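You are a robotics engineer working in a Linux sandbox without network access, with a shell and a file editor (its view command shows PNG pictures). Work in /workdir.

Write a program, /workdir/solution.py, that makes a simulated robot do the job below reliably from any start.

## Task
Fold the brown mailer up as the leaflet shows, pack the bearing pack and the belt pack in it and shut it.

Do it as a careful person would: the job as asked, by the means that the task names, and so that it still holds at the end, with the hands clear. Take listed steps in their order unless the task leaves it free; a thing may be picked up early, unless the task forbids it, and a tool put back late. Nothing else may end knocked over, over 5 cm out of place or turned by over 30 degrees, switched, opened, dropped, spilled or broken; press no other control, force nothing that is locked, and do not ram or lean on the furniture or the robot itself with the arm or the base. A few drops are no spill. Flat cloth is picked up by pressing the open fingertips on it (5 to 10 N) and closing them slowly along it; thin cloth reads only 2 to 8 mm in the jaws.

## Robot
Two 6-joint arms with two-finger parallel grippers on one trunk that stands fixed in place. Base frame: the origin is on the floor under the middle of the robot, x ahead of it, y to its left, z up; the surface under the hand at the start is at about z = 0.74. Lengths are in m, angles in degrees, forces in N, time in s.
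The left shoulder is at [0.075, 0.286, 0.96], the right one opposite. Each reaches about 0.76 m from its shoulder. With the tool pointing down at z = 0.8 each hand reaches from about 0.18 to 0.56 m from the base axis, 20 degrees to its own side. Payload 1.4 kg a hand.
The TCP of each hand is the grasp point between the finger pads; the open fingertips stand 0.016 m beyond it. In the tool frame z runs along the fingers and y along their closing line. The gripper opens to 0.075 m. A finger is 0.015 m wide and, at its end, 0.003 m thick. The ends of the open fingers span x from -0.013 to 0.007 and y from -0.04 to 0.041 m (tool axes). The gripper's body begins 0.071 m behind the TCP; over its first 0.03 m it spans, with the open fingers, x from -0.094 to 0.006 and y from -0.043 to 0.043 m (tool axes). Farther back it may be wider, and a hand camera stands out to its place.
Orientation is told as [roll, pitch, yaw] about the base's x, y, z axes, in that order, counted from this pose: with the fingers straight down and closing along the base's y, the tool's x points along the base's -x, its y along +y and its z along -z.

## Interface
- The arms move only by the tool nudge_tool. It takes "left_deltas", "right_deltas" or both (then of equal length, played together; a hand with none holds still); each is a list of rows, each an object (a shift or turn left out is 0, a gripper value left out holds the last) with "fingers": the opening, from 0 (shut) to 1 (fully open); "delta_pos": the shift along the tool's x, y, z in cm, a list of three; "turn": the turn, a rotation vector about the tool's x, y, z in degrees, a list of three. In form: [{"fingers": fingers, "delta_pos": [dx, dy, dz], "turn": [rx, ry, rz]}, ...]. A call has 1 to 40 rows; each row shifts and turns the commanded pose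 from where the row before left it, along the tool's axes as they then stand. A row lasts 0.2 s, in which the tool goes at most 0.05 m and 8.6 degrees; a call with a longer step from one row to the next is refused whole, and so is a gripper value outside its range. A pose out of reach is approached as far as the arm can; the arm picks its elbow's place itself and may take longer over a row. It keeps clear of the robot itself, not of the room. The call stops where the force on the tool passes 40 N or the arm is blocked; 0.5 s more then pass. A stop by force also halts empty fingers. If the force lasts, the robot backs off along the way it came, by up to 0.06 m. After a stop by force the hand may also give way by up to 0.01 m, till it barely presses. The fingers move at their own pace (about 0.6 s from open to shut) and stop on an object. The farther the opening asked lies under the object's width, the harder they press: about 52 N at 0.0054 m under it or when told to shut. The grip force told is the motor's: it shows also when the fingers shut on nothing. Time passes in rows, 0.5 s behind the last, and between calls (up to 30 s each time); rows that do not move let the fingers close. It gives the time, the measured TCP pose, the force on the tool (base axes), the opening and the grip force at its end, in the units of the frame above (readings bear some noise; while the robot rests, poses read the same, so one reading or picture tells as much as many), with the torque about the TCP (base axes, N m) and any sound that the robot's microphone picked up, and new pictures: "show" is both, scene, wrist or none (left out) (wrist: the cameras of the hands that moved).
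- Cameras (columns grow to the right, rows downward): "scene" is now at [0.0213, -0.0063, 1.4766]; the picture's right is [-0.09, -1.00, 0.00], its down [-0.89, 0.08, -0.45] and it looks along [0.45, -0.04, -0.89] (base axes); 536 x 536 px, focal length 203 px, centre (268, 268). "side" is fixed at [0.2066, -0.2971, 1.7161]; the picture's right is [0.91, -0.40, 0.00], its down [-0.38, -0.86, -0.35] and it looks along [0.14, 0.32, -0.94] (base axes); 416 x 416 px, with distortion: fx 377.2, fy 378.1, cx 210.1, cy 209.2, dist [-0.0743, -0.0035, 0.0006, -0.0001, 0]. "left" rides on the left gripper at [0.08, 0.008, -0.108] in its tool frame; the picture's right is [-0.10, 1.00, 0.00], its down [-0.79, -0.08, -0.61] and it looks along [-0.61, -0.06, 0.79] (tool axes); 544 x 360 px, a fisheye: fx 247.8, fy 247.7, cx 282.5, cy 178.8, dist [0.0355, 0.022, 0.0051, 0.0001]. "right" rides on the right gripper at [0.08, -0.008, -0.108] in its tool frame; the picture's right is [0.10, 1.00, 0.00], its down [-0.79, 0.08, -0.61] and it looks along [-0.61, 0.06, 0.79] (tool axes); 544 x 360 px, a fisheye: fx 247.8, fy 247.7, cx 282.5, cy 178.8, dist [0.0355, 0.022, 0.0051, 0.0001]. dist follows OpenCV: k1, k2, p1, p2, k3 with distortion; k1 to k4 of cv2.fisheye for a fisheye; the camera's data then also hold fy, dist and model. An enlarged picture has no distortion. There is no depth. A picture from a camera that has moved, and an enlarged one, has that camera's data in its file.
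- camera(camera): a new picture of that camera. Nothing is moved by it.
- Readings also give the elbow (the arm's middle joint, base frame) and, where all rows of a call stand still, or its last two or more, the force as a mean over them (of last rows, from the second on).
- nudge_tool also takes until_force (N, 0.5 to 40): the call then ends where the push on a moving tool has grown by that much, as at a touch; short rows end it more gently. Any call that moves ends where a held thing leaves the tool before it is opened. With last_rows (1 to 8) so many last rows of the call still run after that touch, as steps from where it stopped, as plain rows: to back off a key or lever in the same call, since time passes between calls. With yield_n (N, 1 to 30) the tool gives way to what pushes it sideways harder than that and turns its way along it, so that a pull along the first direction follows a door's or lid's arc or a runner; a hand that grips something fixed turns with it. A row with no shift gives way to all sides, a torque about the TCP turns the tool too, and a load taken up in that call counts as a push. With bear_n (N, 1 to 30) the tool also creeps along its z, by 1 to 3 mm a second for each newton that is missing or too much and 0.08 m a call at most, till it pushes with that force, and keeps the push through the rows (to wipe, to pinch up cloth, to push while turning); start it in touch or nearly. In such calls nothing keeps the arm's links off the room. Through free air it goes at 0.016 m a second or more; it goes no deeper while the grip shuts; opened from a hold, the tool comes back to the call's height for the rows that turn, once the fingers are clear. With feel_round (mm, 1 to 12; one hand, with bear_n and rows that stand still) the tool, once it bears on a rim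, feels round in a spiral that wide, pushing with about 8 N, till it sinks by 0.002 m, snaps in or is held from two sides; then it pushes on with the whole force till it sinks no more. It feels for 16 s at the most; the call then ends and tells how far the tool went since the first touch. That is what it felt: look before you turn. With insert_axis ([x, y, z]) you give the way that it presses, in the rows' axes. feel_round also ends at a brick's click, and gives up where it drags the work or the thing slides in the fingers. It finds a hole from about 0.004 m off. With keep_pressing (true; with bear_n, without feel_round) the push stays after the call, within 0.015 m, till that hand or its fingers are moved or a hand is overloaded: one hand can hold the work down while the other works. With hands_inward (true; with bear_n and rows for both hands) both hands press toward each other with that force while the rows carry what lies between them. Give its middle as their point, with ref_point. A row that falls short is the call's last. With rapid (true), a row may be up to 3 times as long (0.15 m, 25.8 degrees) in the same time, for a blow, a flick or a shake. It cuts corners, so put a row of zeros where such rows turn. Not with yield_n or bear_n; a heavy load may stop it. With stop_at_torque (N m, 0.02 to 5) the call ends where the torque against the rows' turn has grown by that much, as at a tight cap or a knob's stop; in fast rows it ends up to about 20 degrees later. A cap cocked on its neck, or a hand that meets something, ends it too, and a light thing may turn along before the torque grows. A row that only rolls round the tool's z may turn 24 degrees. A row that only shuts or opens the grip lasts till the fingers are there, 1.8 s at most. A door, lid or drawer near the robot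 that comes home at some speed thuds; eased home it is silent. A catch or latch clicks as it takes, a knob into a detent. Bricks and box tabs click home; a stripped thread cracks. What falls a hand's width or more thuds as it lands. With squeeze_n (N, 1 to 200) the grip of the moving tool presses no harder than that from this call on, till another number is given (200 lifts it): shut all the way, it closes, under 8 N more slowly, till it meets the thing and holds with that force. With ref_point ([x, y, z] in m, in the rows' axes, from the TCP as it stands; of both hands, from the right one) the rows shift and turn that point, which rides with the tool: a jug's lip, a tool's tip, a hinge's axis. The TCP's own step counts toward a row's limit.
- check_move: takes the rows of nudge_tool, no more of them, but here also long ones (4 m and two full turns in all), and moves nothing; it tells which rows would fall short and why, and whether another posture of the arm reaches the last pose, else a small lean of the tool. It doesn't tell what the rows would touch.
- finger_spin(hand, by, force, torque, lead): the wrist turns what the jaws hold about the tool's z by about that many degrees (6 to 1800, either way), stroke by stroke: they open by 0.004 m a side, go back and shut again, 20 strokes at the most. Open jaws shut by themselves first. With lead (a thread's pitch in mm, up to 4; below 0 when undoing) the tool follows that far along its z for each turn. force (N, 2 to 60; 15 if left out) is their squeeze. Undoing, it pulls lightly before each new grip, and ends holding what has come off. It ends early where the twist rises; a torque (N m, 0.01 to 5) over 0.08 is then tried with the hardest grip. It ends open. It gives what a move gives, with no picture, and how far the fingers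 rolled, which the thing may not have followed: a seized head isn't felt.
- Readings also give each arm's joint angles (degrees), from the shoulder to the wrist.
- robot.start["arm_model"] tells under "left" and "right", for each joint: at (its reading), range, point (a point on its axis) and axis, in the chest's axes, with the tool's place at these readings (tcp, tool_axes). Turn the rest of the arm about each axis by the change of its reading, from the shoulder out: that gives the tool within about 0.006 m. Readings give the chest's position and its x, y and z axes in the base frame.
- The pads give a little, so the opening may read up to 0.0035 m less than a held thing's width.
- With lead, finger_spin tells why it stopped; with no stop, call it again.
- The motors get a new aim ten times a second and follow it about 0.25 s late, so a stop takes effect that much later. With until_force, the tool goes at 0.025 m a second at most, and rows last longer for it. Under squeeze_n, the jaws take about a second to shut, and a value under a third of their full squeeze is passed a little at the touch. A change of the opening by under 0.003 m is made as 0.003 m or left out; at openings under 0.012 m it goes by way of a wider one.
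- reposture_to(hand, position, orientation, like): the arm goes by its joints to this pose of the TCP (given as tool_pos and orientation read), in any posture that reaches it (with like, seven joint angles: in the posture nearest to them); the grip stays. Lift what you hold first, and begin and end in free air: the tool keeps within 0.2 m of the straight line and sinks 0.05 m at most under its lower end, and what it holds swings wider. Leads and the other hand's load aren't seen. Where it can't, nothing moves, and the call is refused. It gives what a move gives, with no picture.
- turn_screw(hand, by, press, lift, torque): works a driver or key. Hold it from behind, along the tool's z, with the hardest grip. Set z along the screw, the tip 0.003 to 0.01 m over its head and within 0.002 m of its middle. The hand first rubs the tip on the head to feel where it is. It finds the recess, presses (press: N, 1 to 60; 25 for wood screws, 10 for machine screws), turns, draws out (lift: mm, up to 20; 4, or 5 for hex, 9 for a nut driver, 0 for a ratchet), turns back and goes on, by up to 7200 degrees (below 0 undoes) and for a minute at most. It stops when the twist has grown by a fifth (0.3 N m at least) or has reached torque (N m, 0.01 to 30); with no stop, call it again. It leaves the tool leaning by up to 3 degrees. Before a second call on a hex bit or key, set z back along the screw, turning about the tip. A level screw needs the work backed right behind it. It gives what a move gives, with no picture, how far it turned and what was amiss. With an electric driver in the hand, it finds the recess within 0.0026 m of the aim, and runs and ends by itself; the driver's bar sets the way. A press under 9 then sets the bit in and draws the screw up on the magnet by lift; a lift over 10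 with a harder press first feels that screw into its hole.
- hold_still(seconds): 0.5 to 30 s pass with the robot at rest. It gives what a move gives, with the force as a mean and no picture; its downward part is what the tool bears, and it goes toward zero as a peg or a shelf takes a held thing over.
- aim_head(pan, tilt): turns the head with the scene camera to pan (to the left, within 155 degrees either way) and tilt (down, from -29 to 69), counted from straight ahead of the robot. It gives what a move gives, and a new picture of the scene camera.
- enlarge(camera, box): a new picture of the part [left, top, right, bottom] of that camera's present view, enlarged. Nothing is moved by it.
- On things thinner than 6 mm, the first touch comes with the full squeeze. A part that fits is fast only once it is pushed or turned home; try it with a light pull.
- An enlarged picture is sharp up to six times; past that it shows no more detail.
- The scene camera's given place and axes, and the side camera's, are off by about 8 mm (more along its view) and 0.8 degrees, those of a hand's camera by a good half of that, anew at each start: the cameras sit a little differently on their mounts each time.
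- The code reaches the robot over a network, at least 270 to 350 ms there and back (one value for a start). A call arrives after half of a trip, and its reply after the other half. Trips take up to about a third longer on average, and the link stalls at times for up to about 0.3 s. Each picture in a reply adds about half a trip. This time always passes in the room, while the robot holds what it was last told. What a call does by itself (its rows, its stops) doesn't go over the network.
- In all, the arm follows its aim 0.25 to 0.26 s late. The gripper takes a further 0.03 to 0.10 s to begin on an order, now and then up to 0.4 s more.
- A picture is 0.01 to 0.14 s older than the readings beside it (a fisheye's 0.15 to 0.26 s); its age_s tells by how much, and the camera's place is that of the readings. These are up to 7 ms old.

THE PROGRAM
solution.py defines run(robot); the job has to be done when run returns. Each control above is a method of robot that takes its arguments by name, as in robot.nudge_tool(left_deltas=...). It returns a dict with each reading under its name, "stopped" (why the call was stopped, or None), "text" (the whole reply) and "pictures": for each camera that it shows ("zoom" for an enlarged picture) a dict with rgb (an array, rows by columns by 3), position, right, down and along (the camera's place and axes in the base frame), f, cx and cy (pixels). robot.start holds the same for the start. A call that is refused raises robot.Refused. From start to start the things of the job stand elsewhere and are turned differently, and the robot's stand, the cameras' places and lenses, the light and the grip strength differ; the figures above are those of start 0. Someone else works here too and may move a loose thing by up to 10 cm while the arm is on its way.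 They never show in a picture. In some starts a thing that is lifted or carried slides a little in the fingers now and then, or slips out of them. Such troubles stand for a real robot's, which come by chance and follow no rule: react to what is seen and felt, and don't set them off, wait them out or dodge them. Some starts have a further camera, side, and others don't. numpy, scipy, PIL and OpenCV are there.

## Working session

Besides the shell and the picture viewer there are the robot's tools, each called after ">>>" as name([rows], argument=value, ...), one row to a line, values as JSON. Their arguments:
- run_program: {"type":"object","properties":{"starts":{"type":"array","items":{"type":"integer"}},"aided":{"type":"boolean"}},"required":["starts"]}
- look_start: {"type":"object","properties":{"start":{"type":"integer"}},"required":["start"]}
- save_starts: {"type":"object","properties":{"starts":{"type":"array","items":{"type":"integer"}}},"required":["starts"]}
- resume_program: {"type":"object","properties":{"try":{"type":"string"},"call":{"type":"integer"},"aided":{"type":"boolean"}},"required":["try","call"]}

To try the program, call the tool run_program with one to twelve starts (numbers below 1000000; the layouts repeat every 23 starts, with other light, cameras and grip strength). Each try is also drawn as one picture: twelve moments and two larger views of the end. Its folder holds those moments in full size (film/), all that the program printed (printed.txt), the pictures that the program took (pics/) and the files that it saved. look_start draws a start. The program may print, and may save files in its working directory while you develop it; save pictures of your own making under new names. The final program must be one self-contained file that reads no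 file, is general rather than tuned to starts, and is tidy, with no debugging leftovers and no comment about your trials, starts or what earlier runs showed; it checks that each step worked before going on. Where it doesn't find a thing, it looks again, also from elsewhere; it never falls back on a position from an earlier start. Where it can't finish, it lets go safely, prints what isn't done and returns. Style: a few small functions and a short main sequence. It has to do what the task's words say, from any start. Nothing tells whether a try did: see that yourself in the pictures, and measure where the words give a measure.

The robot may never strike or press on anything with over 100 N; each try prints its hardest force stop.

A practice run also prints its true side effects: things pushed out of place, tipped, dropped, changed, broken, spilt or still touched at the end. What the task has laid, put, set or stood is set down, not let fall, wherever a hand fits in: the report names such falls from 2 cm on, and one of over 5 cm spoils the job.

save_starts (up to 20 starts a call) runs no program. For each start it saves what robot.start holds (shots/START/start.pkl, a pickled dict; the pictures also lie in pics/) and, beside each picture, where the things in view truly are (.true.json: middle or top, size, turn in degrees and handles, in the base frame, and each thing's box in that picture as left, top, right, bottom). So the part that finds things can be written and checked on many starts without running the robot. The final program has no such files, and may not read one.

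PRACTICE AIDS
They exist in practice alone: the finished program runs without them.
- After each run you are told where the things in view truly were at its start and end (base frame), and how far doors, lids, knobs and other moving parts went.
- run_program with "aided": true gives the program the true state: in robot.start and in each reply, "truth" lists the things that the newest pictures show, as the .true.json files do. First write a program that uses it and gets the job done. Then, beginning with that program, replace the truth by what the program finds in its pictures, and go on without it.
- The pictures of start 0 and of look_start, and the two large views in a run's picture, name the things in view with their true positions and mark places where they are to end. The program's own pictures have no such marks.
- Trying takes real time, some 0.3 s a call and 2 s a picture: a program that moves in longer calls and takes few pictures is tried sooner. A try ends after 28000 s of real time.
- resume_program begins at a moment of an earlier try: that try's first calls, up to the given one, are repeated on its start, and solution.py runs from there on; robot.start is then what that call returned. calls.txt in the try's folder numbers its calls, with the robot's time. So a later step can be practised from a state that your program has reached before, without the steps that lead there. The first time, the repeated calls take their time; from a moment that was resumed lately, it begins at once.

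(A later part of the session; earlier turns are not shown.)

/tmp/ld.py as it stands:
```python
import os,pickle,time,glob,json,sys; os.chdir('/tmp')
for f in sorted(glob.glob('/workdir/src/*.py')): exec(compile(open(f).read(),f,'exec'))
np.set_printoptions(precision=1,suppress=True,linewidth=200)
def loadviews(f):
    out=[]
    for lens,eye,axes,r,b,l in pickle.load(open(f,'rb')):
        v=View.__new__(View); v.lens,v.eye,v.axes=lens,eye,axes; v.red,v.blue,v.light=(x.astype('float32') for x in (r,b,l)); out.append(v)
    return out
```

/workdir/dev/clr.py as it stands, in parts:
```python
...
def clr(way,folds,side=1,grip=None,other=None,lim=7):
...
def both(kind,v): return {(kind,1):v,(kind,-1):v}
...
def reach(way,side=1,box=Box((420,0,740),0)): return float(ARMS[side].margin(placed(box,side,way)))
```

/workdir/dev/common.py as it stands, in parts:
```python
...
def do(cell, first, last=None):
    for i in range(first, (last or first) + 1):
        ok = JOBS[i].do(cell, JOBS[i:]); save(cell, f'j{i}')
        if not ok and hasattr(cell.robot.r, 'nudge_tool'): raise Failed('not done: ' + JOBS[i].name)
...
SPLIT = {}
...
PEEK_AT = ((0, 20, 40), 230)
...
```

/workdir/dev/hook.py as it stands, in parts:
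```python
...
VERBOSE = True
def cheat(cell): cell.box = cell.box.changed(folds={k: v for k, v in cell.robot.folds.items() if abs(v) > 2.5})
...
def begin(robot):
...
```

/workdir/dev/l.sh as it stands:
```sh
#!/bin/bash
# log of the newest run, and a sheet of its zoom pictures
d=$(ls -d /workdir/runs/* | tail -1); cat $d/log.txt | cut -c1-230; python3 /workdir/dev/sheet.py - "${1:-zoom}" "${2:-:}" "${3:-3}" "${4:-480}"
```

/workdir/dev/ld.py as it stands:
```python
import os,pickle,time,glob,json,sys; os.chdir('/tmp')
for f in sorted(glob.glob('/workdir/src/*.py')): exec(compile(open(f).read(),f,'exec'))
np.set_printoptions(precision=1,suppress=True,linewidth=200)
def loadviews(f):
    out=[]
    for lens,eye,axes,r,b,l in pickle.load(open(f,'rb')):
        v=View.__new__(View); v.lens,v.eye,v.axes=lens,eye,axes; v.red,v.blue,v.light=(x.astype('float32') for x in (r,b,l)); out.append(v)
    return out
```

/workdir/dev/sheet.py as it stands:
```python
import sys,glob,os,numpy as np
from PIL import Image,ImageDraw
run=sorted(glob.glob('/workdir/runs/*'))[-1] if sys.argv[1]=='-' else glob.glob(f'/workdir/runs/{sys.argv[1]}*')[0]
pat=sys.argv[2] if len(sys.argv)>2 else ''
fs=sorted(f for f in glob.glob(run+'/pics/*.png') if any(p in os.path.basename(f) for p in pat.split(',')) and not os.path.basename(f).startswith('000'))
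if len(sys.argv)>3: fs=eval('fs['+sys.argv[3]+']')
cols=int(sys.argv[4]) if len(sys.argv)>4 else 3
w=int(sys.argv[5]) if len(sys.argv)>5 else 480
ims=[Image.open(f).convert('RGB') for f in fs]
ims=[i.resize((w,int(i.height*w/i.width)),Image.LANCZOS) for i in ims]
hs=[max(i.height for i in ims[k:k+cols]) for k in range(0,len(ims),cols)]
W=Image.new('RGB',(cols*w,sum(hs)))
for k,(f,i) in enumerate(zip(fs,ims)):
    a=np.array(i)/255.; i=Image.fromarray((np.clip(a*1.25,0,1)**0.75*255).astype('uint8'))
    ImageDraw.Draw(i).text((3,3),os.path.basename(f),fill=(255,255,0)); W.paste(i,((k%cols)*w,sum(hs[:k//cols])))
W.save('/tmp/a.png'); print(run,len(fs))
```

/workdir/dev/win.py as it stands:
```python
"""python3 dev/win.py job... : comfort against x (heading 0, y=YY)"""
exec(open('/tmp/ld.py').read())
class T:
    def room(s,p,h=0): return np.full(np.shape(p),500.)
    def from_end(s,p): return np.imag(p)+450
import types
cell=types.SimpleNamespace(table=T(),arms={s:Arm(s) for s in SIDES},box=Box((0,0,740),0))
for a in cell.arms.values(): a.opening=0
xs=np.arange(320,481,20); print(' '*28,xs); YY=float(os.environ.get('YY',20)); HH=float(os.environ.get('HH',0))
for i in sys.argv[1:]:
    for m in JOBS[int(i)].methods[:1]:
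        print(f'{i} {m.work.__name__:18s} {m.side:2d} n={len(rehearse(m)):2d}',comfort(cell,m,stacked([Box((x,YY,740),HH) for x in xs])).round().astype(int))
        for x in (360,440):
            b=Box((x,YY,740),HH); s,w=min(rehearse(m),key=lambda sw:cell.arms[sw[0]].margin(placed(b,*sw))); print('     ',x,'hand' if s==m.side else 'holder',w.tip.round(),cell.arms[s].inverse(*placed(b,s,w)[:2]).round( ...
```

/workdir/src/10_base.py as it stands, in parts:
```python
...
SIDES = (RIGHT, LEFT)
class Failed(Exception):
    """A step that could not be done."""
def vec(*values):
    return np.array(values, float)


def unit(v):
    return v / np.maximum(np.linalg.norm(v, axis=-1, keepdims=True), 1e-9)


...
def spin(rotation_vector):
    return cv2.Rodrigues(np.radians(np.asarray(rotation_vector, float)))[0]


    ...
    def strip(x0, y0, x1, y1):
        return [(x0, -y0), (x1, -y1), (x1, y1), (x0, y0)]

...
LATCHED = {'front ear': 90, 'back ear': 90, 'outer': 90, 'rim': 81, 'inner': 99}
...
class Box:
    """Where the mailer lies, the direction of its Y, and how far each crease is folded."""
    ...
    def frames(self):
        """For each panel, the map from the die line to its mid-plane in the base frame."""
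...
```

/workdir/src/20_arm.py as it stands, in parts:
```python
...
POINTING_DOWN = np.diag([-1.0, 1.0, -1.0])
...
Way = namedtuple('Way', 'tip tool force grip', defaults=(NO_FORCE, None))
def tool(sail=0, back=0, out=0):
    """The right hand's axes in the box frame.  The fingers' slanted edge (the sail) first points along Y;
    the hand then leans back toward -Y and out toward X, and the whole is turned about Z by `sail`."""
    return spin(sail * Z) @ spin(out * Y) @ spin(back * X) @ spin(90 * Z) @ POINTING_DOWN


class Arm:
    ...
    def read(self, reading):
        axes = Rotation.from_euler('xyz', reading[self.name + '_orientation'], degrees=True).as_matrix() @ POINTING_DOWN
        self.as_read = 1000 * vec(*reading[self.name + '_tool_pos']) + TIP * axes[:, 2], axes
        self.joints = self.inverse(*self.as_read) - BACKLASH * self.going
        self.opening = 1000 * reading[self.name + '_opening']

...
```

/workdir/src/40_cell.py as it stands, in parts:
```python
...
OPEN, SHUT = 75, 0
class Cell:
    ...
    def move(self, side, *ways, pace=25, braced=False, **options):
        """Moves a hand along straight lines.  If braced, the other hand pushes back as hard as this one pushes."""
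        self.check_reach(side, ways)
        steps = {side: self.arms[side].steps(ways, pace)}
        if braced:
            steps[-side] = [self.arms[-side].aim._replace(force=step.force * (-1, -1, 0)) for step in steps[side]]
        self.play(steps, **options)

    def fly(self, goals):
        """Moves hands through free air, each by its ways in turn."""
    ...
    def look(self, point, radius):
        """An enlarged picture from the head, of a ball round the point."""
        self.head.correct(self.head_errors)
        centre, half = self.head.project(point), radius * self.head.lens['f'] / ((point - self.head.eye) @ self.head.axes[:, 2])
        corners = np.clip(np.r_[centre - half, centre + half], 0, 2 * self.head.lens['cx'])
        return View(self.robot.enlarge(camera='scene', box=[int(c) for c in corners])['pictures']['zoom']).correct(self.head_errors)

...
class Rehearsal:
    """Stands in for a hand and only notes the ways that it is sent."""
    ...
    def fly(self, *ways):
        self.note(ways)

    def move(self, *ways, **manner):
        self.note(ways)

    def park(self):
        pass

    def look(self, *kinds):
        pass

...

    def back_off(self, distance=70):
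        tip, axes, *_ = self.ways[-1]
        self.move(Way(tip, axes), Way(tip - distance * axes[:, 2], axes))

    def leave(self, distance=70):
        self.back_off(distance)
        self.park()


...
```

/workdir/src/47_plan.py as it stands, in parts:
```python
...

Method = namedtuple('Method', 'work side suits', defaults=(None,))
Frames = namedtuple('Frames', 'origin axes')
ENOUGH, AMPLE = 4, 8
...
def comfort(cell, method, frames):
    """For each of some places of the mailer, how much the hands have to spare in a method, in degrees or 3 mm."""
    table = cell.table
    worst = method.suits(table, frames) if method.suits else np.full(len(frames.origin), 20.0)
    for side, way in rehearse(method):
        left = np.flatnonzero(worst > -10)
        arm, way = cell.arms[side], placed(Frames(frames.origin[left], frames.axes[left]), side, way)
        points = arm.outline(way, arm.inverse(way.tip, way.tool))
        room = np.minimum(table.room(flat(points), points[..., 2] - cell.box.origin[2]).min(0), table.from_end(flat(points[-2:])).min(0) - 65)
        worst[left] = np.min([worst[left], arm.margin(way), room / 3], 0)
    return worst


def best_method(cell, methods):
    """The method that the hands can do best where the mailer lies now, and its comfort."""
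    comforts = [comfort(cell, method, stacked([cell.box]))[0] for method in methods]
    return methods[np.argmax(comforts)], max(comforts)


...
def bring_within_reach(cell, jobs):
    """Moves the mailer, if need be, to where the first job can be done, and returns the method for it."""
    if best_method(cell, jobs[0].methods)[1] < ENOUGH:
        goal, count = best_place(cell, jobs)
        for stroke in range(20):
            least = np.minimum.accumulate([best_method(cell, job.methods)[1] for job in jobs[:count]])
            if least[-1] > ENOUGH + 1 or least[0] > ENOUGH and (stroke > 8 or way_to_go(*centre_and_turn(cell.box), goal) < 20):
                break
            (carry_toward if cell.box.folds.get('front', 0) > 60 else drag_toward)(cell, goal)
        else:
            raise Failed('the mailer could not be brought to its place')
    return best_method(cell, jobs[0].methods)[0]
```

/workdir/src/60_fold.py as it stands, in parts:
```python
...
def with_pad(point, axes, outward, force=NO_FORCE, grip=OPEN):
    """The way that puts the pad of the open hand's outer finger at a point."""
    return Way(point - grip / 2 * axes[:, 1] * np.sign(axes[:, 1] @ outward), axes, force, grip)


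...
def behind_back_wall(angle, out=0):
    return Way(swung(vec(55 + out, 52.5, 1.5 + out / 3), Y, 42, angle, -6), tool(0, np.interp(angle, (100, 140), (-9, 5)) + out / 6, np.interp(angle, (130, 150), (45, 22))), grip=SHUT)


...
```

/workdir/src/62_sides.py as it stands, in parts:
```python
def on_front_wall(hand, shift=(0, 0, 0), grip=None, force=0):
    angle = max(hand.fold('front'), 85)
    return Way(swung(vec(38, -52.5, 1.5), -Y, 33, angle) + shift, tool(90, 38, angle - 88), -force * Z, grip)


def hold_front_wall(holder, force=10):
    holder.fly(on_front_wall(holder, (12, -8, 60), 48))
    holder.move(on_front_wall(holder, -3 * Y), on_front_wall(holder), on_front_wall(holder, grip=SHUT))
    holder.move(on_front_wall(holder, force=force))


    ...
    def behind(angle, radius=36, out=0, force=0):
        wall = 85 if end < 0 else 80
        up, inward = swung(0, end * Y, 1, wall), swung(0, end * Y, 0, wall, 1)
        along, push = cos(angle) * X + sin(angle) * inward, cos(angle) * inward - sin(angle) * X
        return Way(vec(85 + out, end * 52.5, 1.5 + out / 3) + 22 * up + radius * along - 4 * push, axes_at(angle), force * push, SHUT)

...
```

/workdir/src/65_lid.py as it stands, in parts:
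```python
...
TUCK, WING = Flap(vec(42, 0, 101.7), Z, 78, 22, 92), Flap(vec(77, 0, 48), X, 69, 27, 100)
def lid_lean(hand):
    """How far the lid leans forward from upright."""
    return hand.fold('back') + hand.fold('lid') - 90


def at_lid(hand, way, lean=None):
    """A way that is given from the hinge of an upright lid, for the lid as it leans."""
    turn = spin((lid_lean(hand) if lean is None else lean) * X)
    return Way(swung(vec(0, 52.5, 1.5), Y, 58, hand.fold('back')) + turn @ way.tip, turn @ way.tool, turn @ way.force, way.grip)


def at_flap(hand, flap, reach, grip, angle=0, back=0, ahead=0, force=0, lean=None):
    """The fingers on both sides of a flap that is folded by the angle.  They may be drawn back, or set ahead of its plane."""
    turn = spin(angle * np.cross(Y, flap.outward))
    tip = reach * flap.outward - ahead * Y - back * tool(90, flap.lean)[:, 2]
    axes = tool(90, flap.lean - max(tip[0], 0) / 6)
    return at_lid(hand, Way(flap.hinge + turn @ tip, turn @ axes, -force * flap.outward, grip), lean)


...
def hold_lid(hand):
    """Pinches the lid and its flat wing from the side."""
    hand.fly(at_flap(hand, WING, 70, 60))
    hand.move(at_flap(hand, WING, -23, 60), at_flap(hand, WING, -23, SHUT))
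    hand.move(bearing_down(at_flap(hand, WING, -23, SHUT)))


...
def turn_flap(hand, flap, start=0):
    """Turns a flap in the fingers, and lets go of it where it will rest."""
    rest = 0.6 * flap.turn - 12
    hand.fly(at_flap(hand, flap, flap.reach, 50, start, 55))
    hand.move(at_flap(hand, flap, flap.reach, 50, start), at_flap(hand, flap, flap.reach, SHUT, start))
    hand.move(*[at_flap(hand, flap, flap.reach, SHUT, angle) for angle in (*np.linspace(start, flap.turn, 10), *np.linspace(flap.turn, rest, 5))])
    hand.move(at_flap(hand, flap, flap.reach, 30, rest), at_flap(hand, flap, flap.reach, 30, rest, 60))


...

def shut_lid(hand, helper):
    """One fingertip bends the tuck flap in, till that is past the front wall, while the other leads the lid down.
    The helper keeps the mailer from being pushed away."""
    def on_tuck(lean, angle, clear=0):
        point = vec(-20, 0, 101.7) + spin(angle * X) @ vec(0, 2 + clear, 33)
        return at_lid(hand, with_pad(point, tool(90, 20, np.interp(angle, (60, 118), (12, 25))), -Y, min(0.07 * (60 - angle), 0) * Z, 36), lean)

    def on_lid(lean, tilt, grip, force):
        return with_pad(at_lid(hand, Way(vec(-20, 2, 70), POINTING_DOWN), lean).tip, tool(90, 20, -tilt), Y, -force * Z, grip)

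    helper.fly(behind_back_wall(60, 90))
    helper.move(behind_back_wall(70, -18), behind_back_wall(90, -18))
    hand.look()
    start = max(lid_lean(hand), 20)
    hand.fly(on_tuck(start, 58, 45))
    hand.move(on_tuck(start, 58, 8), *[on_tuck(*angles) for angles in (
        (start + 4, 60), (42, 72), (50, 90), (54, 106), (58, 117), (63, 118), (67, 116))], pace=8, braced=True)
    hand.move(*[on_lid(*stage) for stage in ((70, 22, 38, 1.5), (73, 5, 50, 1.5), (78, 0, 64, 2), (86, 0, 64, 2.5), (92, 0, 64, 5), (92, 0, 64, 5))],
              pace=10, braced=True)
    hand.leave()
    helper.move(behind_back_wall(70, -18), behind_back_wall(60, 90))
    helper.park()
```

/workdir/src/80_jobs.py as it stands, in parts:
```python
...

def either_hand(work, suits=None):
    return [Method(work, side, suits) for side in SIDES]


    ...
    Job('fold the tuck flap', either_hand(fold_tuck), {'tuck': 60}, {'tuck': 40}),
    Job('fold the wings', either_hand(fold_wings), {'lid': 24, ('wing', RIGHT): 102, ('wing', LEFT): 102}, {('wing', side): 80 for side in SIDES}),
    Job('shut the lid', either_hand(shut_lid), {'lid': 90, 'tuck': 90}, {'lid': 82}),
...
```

View /tmp/a.png

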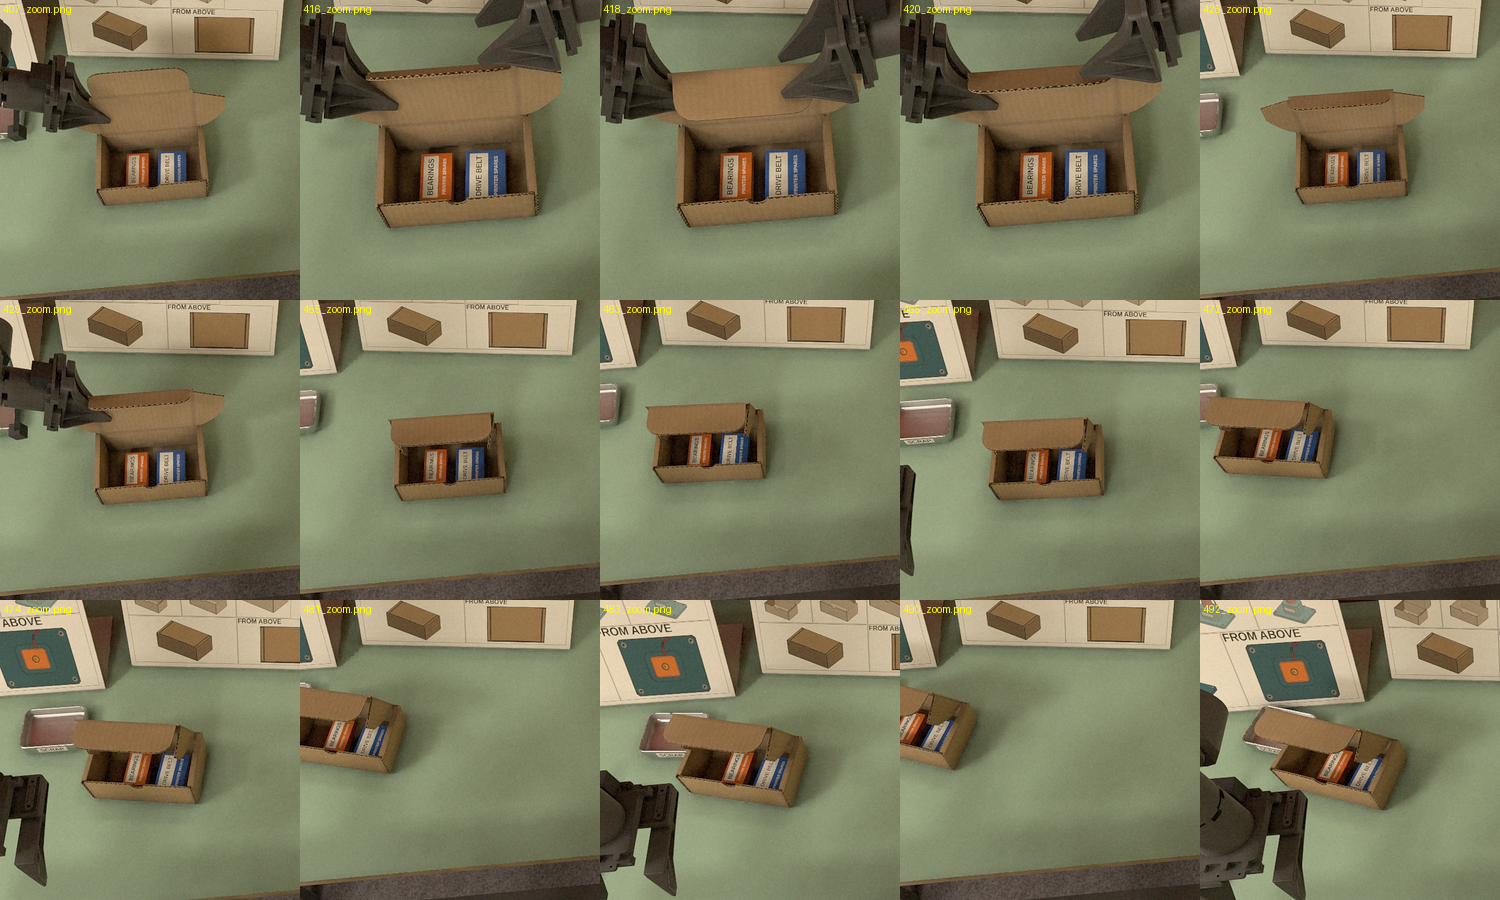

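```bash
cd /workdir; cat > /tmp/s1.py <<'E'
exec(open('/workdir/dev/clr.py').read())
F={'front':90,'back':90,'lid':24,'tuck':60,**both('wing',103)}
for k,v in LATCHED.items(): F.update(both(k,v))
for back in (0,6,12):
  for out in (35,45,55,65):
    w=Way(vec(40-17*np.tan(np.radians(out)),60+back*.35,44),tool(0,back,out),grip=0)
    ow=Way(vec(-5,-50,59),tool(90,20),grip=64); ow2=Way(vec(-5,-11,157),tool(90,20,-16),grip=36)
    print(back,out,w.tip.round(),[[round(reach(w._replace(tip=w.tip+(0,14,0)),1,Box((x,y,740),0))) for x in (400,420,440,460)] for y in (-60,0,60)],clr(w,F,-1,other=ow,lim=9),'|',clr(ow2,{},1,other=w,lim=1))
E
python3 /tmp/s1.py
```

```text
0 35 [28. 60. 44.] [[24, 17, 11, 4], [20, 14, 7, 1], [14, 8, 2, -1]] tip-back 0, finger-back 0, tip-lid 5, finger-lid 1, sail-lid 8, cam-tuck 4, HANDS 7 | 
0 45 [23. 60. 44.] [[27, 20, 13, 7], [24, 18, 11, 5], [19, 13, 7, 0]] tip-back 0, finger-back 0, tip-lid 6, finger-lid 1, sail-lid 5, sail-wingL 8, HANDS 23 | 
0 55 [16. 60. 44.] [[29, 22, 15, 8], [28, 21, 14, 8], [24, 17, 11, 4]] tip-back 0, finger-back 0, sail-back 4, tip-lid 7, finger-lid 1, sail-lid 2, sail-wingL 5, HANDS 37 | 
0 65 [ 4. 60. 44.] [[24, 24, 17, 10], [27, 24, 18, 11], [27, 21, 14, 8]] tip-back 0, finger-back 0, sail-back 0, base-back 5, tip-lid 9, finger-lid 1, sail-lid 1, sail-backEL 4, base-backEL 6, sail-wingL 2, sail-outerL 1, base-outerL 2, sail-rimL 5, base-rimL 6, sail-innerL 5 | 
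6 35 [28. 62. 44.] [[33, 26, 19, 13], [29, 22, 16, 9], [22, 16, 10, 3]] tip-back 1, finger-back 0, tip-lid 6, finger-lid 1, sail-lid 5, cam-tuck 5, sail-wingL 8, cam-wingL 8, HANDS 9 | 
6 45 [23. 62. 44.] [[36, 29, 22, 16], [33, 27, 20, 13], [28, 21, 15, 9]] tip-back 1, finger-back -0, tip-lid 7, finger-lid 0, sail-lid 2, sail-wingL 4, HANDS 23 | 
6 55 [16. 62. 44.] [[36, 32, 25, 18], [37, 30, 24, 17], [32, 26, 19, 13]] tip-back 1, finger-back -1, sail-back 4, tip-lid 8, finger-lid -1, sail-lid -1, sail-wingL 1, sail-outerL 9, sail-rimL 8, sail-innerL 8, HANDS 33 | 
6 65 [ 4. 62. 44.] [[27, 27, 27, 21], [31, 31, 27, 20], [35, 29, 23, 16]] tip-back 1, finger-back -1, sail-back -1, base-back 5, finger-lid -1, sail-lid -1, base-lid 4, sail-backEL 1, base-backEL 5, sail-wingL -1, base-wingL 4, sail-outerL -1, base-outerL 0, sail-rimL -1, base-rimL 2, sail-innerL -1, base-innerL 6 | 
12 35 [28. 64. 44.] [[41, 35, 28, 21], [37, 30, 24, 17], [29, 23, 17, 11]] tip-back 2, finger-back -0, tip-lid 7, finger-lid 0, sail-lid 2, base-lid 8, cam-lid 8, cam-tuck 8, sail-wingL 4, cam-wingL 7, HANDS 16 | 
12 45 [23. 64. 44.] [[45, 38, 31, 25], [41, 35, 28, 22], [35, 29, 23, 16]] tip-back 2, finger-back -1, tip-lid 8, finger-lid -1, sail-lid -1, base-lid 7, sail-wingL 0, base-wingL 7, HANDS 19 | 
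12 55 [16. 64. 44.] [[39, 39, 34, 27], [43, 39, 32, 25], [40, 33, 27, 21]] tip-back 2, finger-back -1, sail-back 2, tip-lid 9, finger-lid -1, sail-lid -1, base-lid 4, sail-wingL -1, base-wingL 5, sail-outerL 6, sail-rimL 6, sail-innerL 6, HANDS 26 | 
12 65 [ 4. 64. 44.] [[30, 30, 30, 30], [36, 35, 35, 28], [41, 36, 30, 23]] cam-front 9, tip-back 2, finger-back -1, sail-back -1, base-back 5, finger-lid -1, sail-lid -1, base-lid -1, sail-backEL -1, base-backEL 3, sail-wingL -1, base-wingL -1, sail-outerL -1, base-outerL -1, cam-outerL 8, sail-rimL -1, base-rimL -0, cam-rimL 8, sail-innerL -1, base-innerL 4, HANDS 34 | 
```

```bash
cd /workdir; python3 - <<'E'
def sub(f,*pairs):
    s=open(f).read()
    for a,b in pairs:
        assert a in s,(f,a); s=s.replace(a,b)
    open(f,'w').write(s)
sub('src/65_lid.py',
("""    helper.fly(behind_back_wall(60, 90))
    helper.move(behind_back_wall(70, -18), behind_back_wall(90, -18))
""","""    behind = [Way(vec(*tip), tool(0, 4, 50), grip=SHUT) for tip in ((125, 80, 85), (20, 75, 44), (20, 62, 44))]
    helper.fly(behind[0])
    helper.move(*behind[1:])
"""),
("    helper.move(behind_back_wall(70, -18), behind_back_wall(60, 90))\n","    helper.move(*behind[::-1])\n"),
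("vec(-20, 0, 101.7)","vec(-8, 0, 101.7)"),("vec(-20, 2, 70)","vec(-8, 2, 70)"),
("    hand.move(at_flap(hand, WING, -23, 60), at_flap(hand, WING, -23, SHUT))\n","    hand.pinch(at_flap(hand, WING, -23, 60))\n"),
("    hand.move(at_flap(hand, flap, flap.reach, 50, start), at_flap(hand, flap, flap.reach, SHUT, start))\n","    hand.pinch(at_flap(hand, flap, flap.reach, 50, start))\n"))
sub('src/60_fold.py',
("    holder.move(on_front_wall(holder, -3 * Y), on_front_wall(holder), on_front_wall(holder, grip=SHUT))\n","    holder.pinch(on_front_wall(holder, -3 * Y), on_front_wall(holder))\n"))
sub('src/40_cell.py',
("""    def back_off(self, distance=70):""","""    def pinch(self, *ways):
        self.move(*ways, ways[-1]._replace(grip=SHUT))

    def back_off(self, distance=70):"""),
("""    def park(self):
        self.cell.park(self.side)
""","""    def pinch(self, *ways):
        \"\"\"Goes by the ways and shuts on a single layer of card.\"\"\"
        super().pinch(*ways)
        if not 0.8 < self.arm.opening < 4.5:
            raise Failed(f'the {self.arm.name} hand has missed the card')

    def park(self):
        self.cell.park(self.side)
"""))
sub('src/47_plan.py',
("Method = namedtuple('Method', 'work side suits', defaults=(None,))","Method = namedtuple('Method', 'work side sequels', defaults=((),))      # a sequel must be done in the same place"),
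("    worst = method.suits(table, frames) if method.suits else np.full(len(frames.origin), 20.0)\n","    worst = np.max([comfort(cell, sequel, frames) for sequel in method.sequels] or [np.full(len(frames.origin), 20.0)], 0)\n"),
("    if best_method(cell, jobs[0].methods)[1] < ENOUGH:","    if best_method(cell, jobs[0].methods)[1] < (0 if cell.box.folds.get('tuck', 0) > 30 and cell.box.folds['lid'] > 15 else ENOUGH):"))
sub('src/80_jobs.py',("def either_hand(work, suits=None):\n    return [Method(work, side, suits) for side in SIDES]","def either_hand(work, sequels=()):\n    return [Method(work, side, sequels) for side in SIDES]"),
("either_hand(fold_wings)","either_hand(fold_wings, either_hand(shut_lid))"))
E
python3 dev/win.py 15; cat > dev/x.py <<'E'
def run(robot):
    global VERBOSE, PEEK_AT; VERBOSE = False; PEEK_AT = ((0, 0, 70), 170)
    cell = begin(robot); cheat(cell)
    SPLIT['shut_lid'] = 2; VERBOSE = True
    do(cell, 15, 15)
E
python3 dev/mk.py dev/x.py 076 j14
```

```text
                             [320 340 360 380 400 420 440 460 480]
15 shut_lid            1 n= 9 [ 5 11 18 17 13  8  4 -1 -1]
      360 hand [ -8. -23.  78.] [ 64.  24. 128. -13. 115. -43.]
      440 hand [ -8.  18. 210.] [ 40.  48.  41.  73.  80. -50.]
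resume 076_start0 call 380
dry run: worst margin 19 ('left', array([-235., -201.,  190.])) lowest body [56, 'right', array([20., 75., 44.])]Traceback (most recent call last):
  File "<stdin>", line 17, in <module>
  File "<stdin>", line 4, in sub
AssertionError: ('src/60_fold.py', '    holder.move(on_front_wall(holder, -3 * Y), on_front_wall(holder), on_front_wall(holder, grip=SHUT))\n')
```

>>> resume_program(try="076_start0", call=380, aided=true)

```text
start 0: the program crashed; ended at 1051 s after 27 calls; force stops 0; side effects: none; picture: runs/077_start0/film.png
truly, at the start (base frame, m): brown mailer middle [0.391, -0.078, 0.741], turned -73.0 degrees; bearing pack middle [0.341, 0.198, 0.748], turned -30.0 degrees; brown mailer inside top [0.395, -0.077, 0.743], turned -73.0 degrees; belt pack middle [0.318, -0.303, 0.748], turned -83.0 degrees; brown mailer right front ear middle [0.347, -0.205, 0.741], turned to -0.0 degrees (shut 90.0, open 0.0); brown mailer left front ear middle [0.283, 0.001, 0.741], turned to -0.0 degrees (shut 90.0, open 0.0); brown mailer left inner wall middle [0.337, 0.095, 0.741], turned to 0.0 degrees (shut 90.0, open 0.0); brown mailer left wall top middle [0.347, 0.065, 0.741], turned to 0.0 degrees (shut 90.0, open 0.0); brown mailer right outer wall middle [0.426, -0.19, 0.741], turned to -0.0 degrees (shut 90.0, open 0.0); brown mailer right wall top middle [0.436, -0.221, 0.741], turned to 0.0 degrees (shut 90.0, open 0.0); brown mailer left outer wall middle [0.356, 0.034, 0.741], turned to -0.0 degrees (shut 90.0, open 0.0); brown mailer front wall middle [0.314, -0.102, 0.741], turned to 0.0 degrees (shut 90.0, open 0.0); brown mailer right inner wall middle [0.445, -0.252, 0.741], turned to 0.0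 degrees (shut 90.0, open 0.0); brown mailer left back ear middle [0.436, 0.049, 0.741], turned to 0.0 degrees (shut 90.0, open 0.0); brown mailer right back ear middle [0.5, -0.157, 0.741], turned to 0.0 degrees (shut 90.0, open 0.0); brown mailer back wall middle [0.469, -0.054, 0.741], turned to -0.0 degrees (shut 90.0, open 0.0)
truly, at the end (base frame, m): brown mailer middle [0.421, 0.076, 0.741], turned -103.0 degrees; bearing pack middle [0.429, 0.104, 0.751], turned -16.0 degrees; brown mailer inside top [0.425, 0.075, 0.743], turned -103.0 degrees; belt pack middle [0.411, 0.046, 0.751], turned -16.0 degrees; brown mailer tuck flap middle [0.368, 0.088, 0.858], turned to 45.6 degrees (shut 90.0, open 0.0); silicone sock middle [0.323, 0.498, 0.75], turned -90.0 degrees; brown mailer left lid wing middle [0.435, 0.146, 0.814], turned to 103.2 degrees (shut 90.0, open 0.0); brown mailer left wall top middle [0.44, 0.159, 0.8], turned to 81.2 degrees (shut 90.0, open 0.0); brown mailer left outer wall middle [0.441, 0.162, 0.771], turned to 89.6 degrees (shut 90.0, open 0.0); brown mailer left inner wall middle [0.439, 0.155, 0.772], turned to 98.0 degrees (shut 90.0, open 0.0); brown mailer front wall middle [0.37, 0.088, 0.77], turned to 90.7 degrees (shut 90.0, open 0.0); brown mailer lid middle [0.431, 0.073, 0.831], turned to 51.2 degrees (shut 90.0, open 0.0); brown mailer right wall top middle [0.402, -0.007, 0.8], turned to 80.9 degrees (shut 90.0, open 0.0); brown mailer right lid wing middle [0.403, 0.006, 0.814], turned to 103.2 degrees (shut 90.0, open 0.0); brown mailer right front ear middle [0.373, -0.001, 0.769], turned to 89.5 degrees (shut 90.0, open 0.0); brown mailer right outer wall middle [0.401, -0.011, 0.771], turned to 89.6 degrees (shut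 90.0, open 0.0)
truly, parts that move: brown mailer right front ear turns from 90 (shut) to 0 (open) degrees: -0 at the start, -0 to 89.5 on the way, 89.5 at the end; brown mailer left front ear turns from 90 (shut) to 0 (open) degrees: -0 at the start, -0 to -0 on the way, -0 at the end; brown mailer left inner wall turns from 90 (shut) to 0 (open) degrees: 0 at the start, 0 to 98.3 on the way, 98 at the end; brown mailer left wall top turns from 90 (shut) to 0 (open) degrees: 0 at the start, 0 to 81.2 on the way, 81.2 at the end; brown mailer right outer wall turns from 90 (shut) to 0 (open) degrees: -0 at the start, -0 to 89.6 on the way, 89.6 at the end; brown mailer right wall top turns from 90 (shut) to 0 (open) degrees: 0 at the start, 0 to 80.9 on the way, 80.9 at the end; brown mailer left outer wall turns from 90 (shut) to 0 (open) degrees: -0 at the start, -0 to 89.6 on the way, 89.6 at the end; brown mailer front wall turns from 90 (shut) to 0 (open) degrees: 0 at the start, 0 to 91.2 on the way, 90.7 at the end
Traceback (most recent call last):
  File "solution.py", line 1727, in run
    do(cell, 15, 15)
    ~~^^^^^^^^^^^^^^
  File "solution.py", line 1706, in do
    if not ok and hasattr(cell.robot.r, 'nudge_tool'): raise Failed('not done: ' + JOBS[i].name)
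                                                       ^^^^^^^^^^^^^^^^^^^^^^^^^^^^^^^^^^^^^^^^^
<run_path>.Failed: not done: shut the lid
```

```bash
cd /workdir; dev/l.sh zoom -15: 5 300
```

```text
-- shut the lid shut_lid -1 20
== checkpoint pre15 call 380 t 0
381 998s r aim [125.  80.  85.] err [-1.8  0.7 -5.5] F [ 2. -9.  1.] o 0.0 
382 1000s r aim [20. 62. 44.] err [  4.5  -2.5 -11.8] F [-3. 10. -5.] o 0.0 
  [383] TRUE [0.418, 0.069, 0.741] -3.0 tilt 0 back=90 front=90 lid=24 frontER=90 innerL=98 innerR=98 outerL=90 outerR=90 rimL=81 rimR=81 wingL=103 wingR=103
  [384] TRUE back=90 tuck=57
  seen [419.8  61.7 740.3] -3.0 lid=15 back=97 outerR=94 rimL=62 innerL=133
385 1007s l aim [  8.   1. 209.] err [-0.5 -2.9 -1.3] F [-4. -7. -2.] o 36.0 
386 1011s l aim [  8. -14. 159.] err [-6.2 -6.2 -2.7] F [3. 8. 1.] o 36.0 
386 1011s r aim [16. 66. 44.] err [ 3.6 -1.  -9.1] F [-3.  9. -4.] o 0.0 
  [387] TRUE back=90 lid=30 tuck=60
388 1017s l aim [  8. -40. 110.] err [-7.7 -6.5 -2.9] F [-1. -4.  9.] o 35.6 
388 1017s r aim [16. 66. 44.] err [ 2.4 -2.7 -9.3] F [-2. 10. -4.] o 0.0 
  [389] TRUE [0.422, 0.07, 0.741] -5.0 tilt 0 back=90 lid=57 tuck=65
390 1019s l aim [  8. -31.  90.] err [-13.8  -0.4  -5.4] F [-0. -2.  5.] o 36.0 
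390 1019s r aim [16. 66. 44.] err [ 2.9  0.8 -9.2] F [-1. 10. -5.] o 0.0 
  [391] TRUE [0.43, 0.074, 0.741] -11.0 tilt 0 back=91 lid=68 tuck=85
392 1024s l aim [  8. -35.  78.] err [-8.8  0.1 -0. ] F [-1. -1.  5.] o 36.0 
392 1024s r aim [16. 66. 44.] err [ 2.8 -0.2 -9.6] F [-2.  9. -3.] o 0.0 
  [393] TRUE [0.429, 0.074, 0.741] -11.0 tilt 0 back=91 lid=70 tuck=91
394 1030s l aim [  8. -46.  79.] err [-2.5  5.6  1.6] F [-3. -6.  1.] o 50.4 
394 1030s r aim [16. 66. 44.] err [ 4.2  1.5 -8.7] F [-2.  4. -3.] o 0.0 
  [395] TRUE [0.429, 0.073, 0.741] -11.0 tilt 0 back=91 lid=74 tuck=58
396 1033s l aim [  8. -56.  66.] err [-2.1  4.9  0.2] F [1. 3. 7.] o 63.6 
396 1033s r aim [16. 66. 44.] err [ 4.3  1.7 -8.5] F [-1.  1. -3.] o 0.0 
  [397] TRUE [0.425, 0.073, 0.741] -12.0 tilt 0 back=91 lid=86 tuck=50
398 1035s l aim [  8. -57.  59.] err [-1.6  5.6  6.7] F [-0. -1. 12.] o 63.6 
398 1035s r aim [16. 66. 44.] err [ 4.2  1.8 -8.2] F [-0.  3. -2.] o 0.0 
  [399] TRUE back=91 tuck=44
400 1038s l aim [-16. -57. 124.] err [1.7 1.9 4. ] F [ 1. -1. -3.] o 63.6 
402 1043s r aim [15. 79. 44.] err [ 1.   2.  -3.6] F [  3. -10.   3.] o 0.0 
  [403] TRUE [0.421, 0.076, 0.741] -13.0 tilt 0 back=91 lid=51
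404 1046s r aim [120.  89.  85.] err [ 0.1 -1.8 -6.4] F [-1.  7. -4.] o 0.0 
  [405] TRUE back=91 tuck=46
  [407] TRUE 
  seen [422.5  69.2 740.3] -13.6 lid=50 back=92 rimL=47 innerL=147 tuck=47
== checkpoint j15 call 407 t 1050
/workdir/runs/077_start0 13
```

View /tmp/a.png

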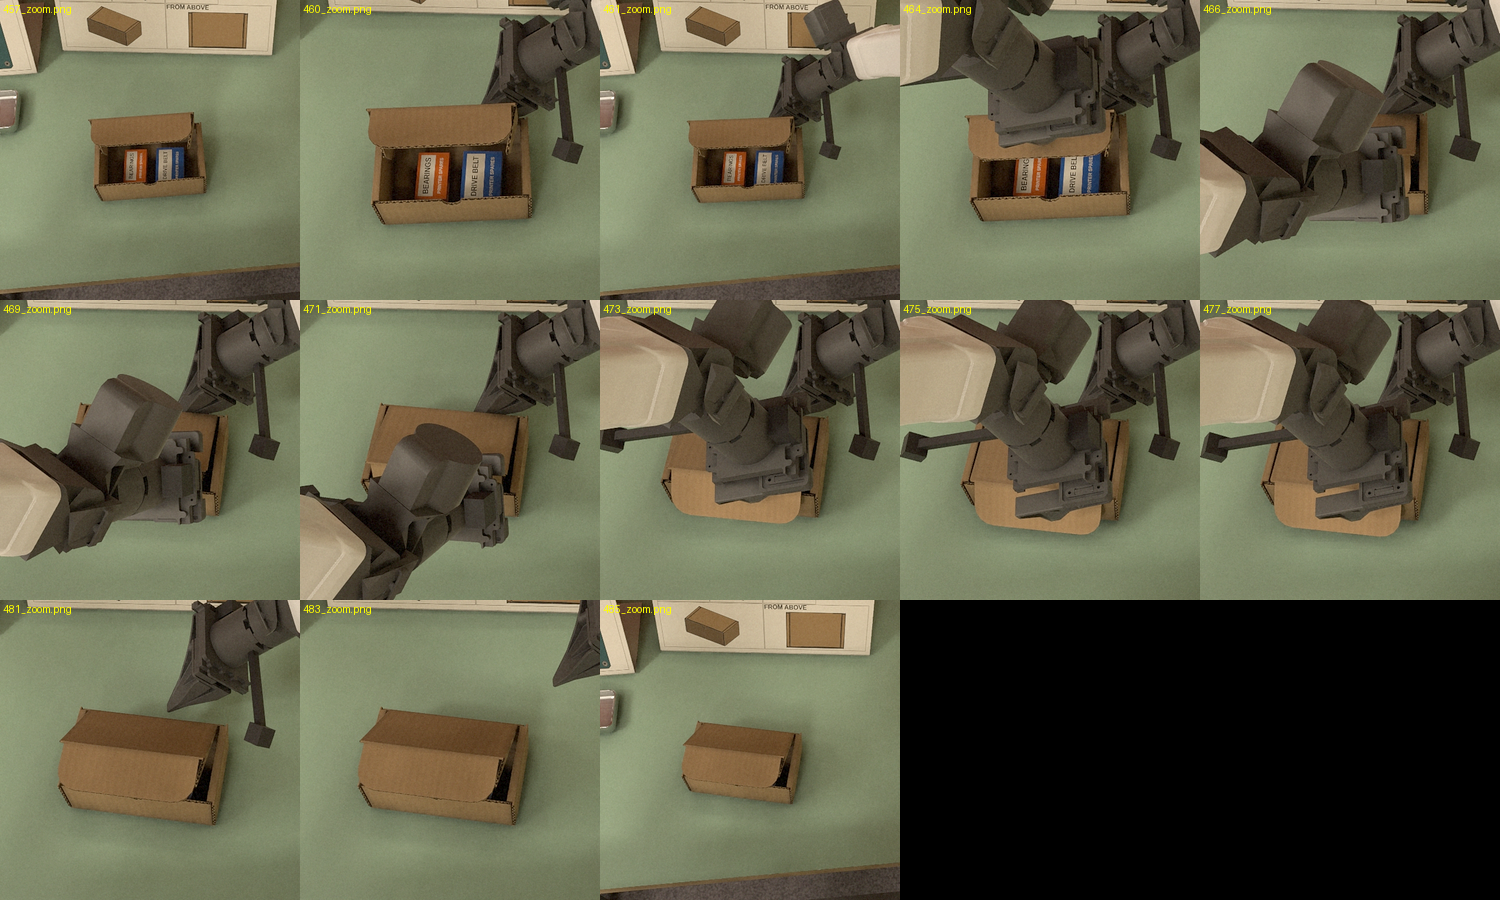

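```bash
cd /workdir; cat > dev/sub.py <<'E'
def sub(f,*pairs):
    import glob
    f=glob.glob(f'/workdir/src/{f}*')[0]; s=open(f).read()
    for a,b in pairs:
        if a not in s: print('!!! NOT FOUND',f,a[:70])
        s=s.replace(a,b)
    open(f,'w').write(s)
def put(f,name,text):
    """replaces a top-level def"""
    import glob,re
    f=glob.glob(f'/workdir/src/{f}*')[0]; s=open(f).read()
    m=re.search(r'^def %s\(.*?(?=^\S|\Z)'%name,s,re.S|re.M)
    m=re.compile(r'^def %s\(.*?\n(?=^\S|\Z)'%name,re.S|re.M).search(s)
    open(f,'w').write(s[:m.start()]+(text.strip('\n')+'\n\n\n' if text.strip() else '')+s[m.end():])
E
python3 - <<'E'
exec(open('/workdir/dev/sub.py').read())
sub('60',("    holder.move(on_front_wall(holder, -3 * Y), on_front_wall(holder), on_front_wall(holder, grip=SHUT))\n","    holder.pinch(on_front_wall(holder, -3 * Y), on_front_wall(holder))\n"))
sub('62',("    holder.move(on_front_wall(holder, -3 * Y), on_front_wall(holder), on_front_wall(holder, grip=SHUT))\n","    holder.pinch(on_front_wall(holder, -3 * Y), on_front_wall(holder))\n"))
sub('40',
("""    def back_off(self, distance=70):""","""    def pinch(self, *ways):
        self.move(*ways, ways[-1]._replace(grip=SHUT))

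    def back_off(self, distance=70):"""),
("""    def park(self):
        self.cell.park(self.side)
""","""    def pinch(self, *ways):
        \"\"\"Goes by the ways and shuts on a single layer of card.\"\"\"
        super().pinch(*ways)
        if not 0.8 < self.arm.opening < 4.5:
            raise Failed(f'the {self.arm.name} hand has missed the card')

    def park(self):
        self.cell.park(self.side)
"""))
sub('47',
("Method = namedtuple('Method', 'work side suits', defaults=(None,))","Method = namedtuple('Method', 'work side sequels', defaults=((),))      # a sequel must be done in the same place"),
("    worst = method.suits(table, frames) if method.suits else np.full(len(frames.origin), 20.0)\n","    worst = np.max([comfort(cell, sequel, frames) for sequel in method.sequels] or [np.full(len(frames.origin), 20.0)], 0)\n"),
("    if best_method(cell, jobs[0].methods)[1] < ENOUGH:","    if best_method(cell, jobs[0].methods)[1] < (0 if cell.box.folds.get('tuck', 0) > 30 and cell.box.folds['lid'] > 15 else ENOUGH):"))
sub('80',("def either_hand(work, suits=None):\n    return [Method(work, side, suits) for side in SIDES]","def either_hand(work, sequels=()):\n    return [Method(work, side, sequels) for side in SIDES]"),
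("either_hand(fold_wings)","either_hand(fold_wings, either_hand(shut_lid))"))
put('65','shut_lid','''
def shut_lid(hand, helper):
    """One fingertip bends the tuck flap in, till that is past the front wall, while the other leads the lid down.
    The helper keeps the mailer from being pushed away."""
    def on_tuck(lean, angle, tilt, grip, push, clear=0):
        point = vec(0, 0, 101.7) + spin(angle * X) @ vec(0, 2 + clear, 33)
        force = -push * unit(point) - max(lean - 35, 0) / 25 * Y
        return at_lid(hand, with_pad(point - 12 * X, tool(90, 20, tilt), -Y, force, grip), lean)

    def on_lid(lean, tilt, grip, force):
        return with_pad(at_lid(hand, Way(vec(-12, 2, 68), POINTING_DOWN), lean).tip, tool(90, 20, -tilt), Y, -force * Z, grip)

    behind = [Way(vec(*tip), tool(0, 2, 55), grip=50) for tip in ((125, 80, 80), (10, 76, 36), (10, 63, 36))]
    helper.fly(behind[0])
    helper.move(*behind[1:])
    hand.look()
    start = max(lid_lean(hand), 20)
    hand.fly(on_tuck(start, 58, 15, 46, 0, 35))
    hand.move(on_tuck(start, 58, 20, 46, 0, 8), *[on_tuck(*stage) for stage in (
        (start, 62, 22, 46, 0.5), (start + 3, 76, 27, 47, 2.5), (34, 92, 36, 48, 4), (38, 108, 32, 39, 3.5), (42, 122, 29, 33, 3),
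        (55, 122, 29, 33, 2.5), (66, 120, 29, 33, 2))], pace=8, braced=True)
    hand.move(*[on_lid(*stage) for stage in ((70, 22, 38, 1.5), (73, 5, 50, 1.5), (78, 0, 64, 2), (86, 0, 64, 2.5), (92, 0, 64, 5), (92, 0, 64, 5))],
              pace=10, braced=True)
    hand.leave()
    helper.move(*behind[::-1])
    helper.park()
''')
E
python3 dev/win.py 15; cat > /tmp/s2.py <<'E'
exec(open('/workdir/dev/clr.py').read())
F={'front':90,'back':90,'lid':24,'tuck':60,**both('wing',103)}
for k,v in LATCHED.items(): F.update(both(k,v))
fr=Box((0,0,0),90,F); h=Rehearsal(1,fr); o=Rehearsal(-1,fr)
shut_lid(h,o); ow=o.ways[2]
for w in o.ways[:3]: print('helper',w.tip.round(),clr(w,F,-1,lim=8))
st=[(24,60),(24,60),(24,62),(27,76),(34,92),(38,108),(42,122),(55,122),(66,120),(70,104),(73,102),(78,99),(86,93),(92,90)]
for w,(l,t) in zip(h.ways,st): print(w.tip.round(),w.force.round(1),w.grip,l,t,clr(w,{**F,'lid':l,'tuck':t},other=ow))
E
python3 /tmp/s2.py; cat > dev/x.py <<'E'
def run(robot):
    global VERBOSE, PEEK_AT; VERBOSE = False; PEEK_AT = ((0, 0, 70), 170)
    cell = begin(robot); cell.box.folds.update({'lid': 24, 'back': 90, ('wing', 1): 103, 'tuck': 58})
    SPLIT['shut_lid'] = 1; VERBOSE = True
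    do(cell, 15, 15)
E
python3 dev/mk.py dev/x.py 076 j14
```

```text
!!! NOT FOUND /workdir/src/60_fold.py     holder.move(on_front_wall(holder, -3 * Y), on_front_wall(holder), 
                             [320 340 360 380 400 420 440 460 480]
15 shut_lid            1 n= 9 [10 17 18 14 10  5  1 -1 -1]
      360 hand [-12.  21. 200.] [ 46.  32.  69.  61.  80. -44.]
      440 hand [-12.  21. 200.] [ 39.  55.  29.  79.  78. -50.]
helper [125.  80.  80.] 
helper [10. 76. 36.] 
helper [10. 63. 36.] tip-back 3, finger-back 1, sail-back 1, tip-lid 3, finger-lid 4, sail-lid 7, sail-backEL 2, sail-wingL 8, sail-outerL 1, base-outerL 7, sail-rimL 5, sail-innerL 5
[-12.   6. 197.] [0. 0. 0.] 46 24 60 
[-12.   3. 169.] [0. 0. 0.] 46 24 60 
[-12.   1. 158.] [ 0.   0.3 -0.4] 46 24 62 tip-tuck -0
[-12.  -3. 145.] [ 0.   1.7 -1.8] 47 27 76 tip-tuck -1
[-12.  -8. 125.] [ 0.   3.1 -2.5] 48 34 92 tip-lid 3, tip-tuck -1
[-12. -11. 115.] [ 0.   2.8 -2. ] 39 38 108 tip-lid -1, finger-lid 5, tip-tuck -0
[-12. -10. 108.] [ 0.   2.4 -1.7] 33 42 122 tip-lid -1, finger-lid 4, tip-tuck -0, finger-tuck 6
[-12. -20.  92.] [ 0.   1.9 -1.4] 33 55 122 tip-lid -1, finger-lid 4, tip-tuck -0, finger-tuck 6
[-12. -26.  78.] [ 0.   1.5 -1.3] 33 66 120 tip-lid -1, finger-lid 3, tip-tuck -0, finger-tuck 6
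[-12. -28.  78.] [-0.  -0.  -1.5] 38 70 104 tip-lid -0, tip-tuck -1, finger-tuck 4
[-12. -37.  79.] [-0.  -0.  -1.5] 50 73 102 tip-lid -1
[-12. -46.  76.] [-0. -0. -2.] 64 78 99 tip-lid -1
[-12. -47.  66.] [-0.  -0.  -2.5] 64 86 93 tip-lid -1
[-12. -48.  59.] [-0. -0. -5.] 64 92 90 tip-lid -1, HANDS 35
resume 076_start0 call 380
dry run: worst margin 19 ('left', array([-235., -201.,  190.])) lowest body [39, 'right', array([10., 76., 36.])]
```

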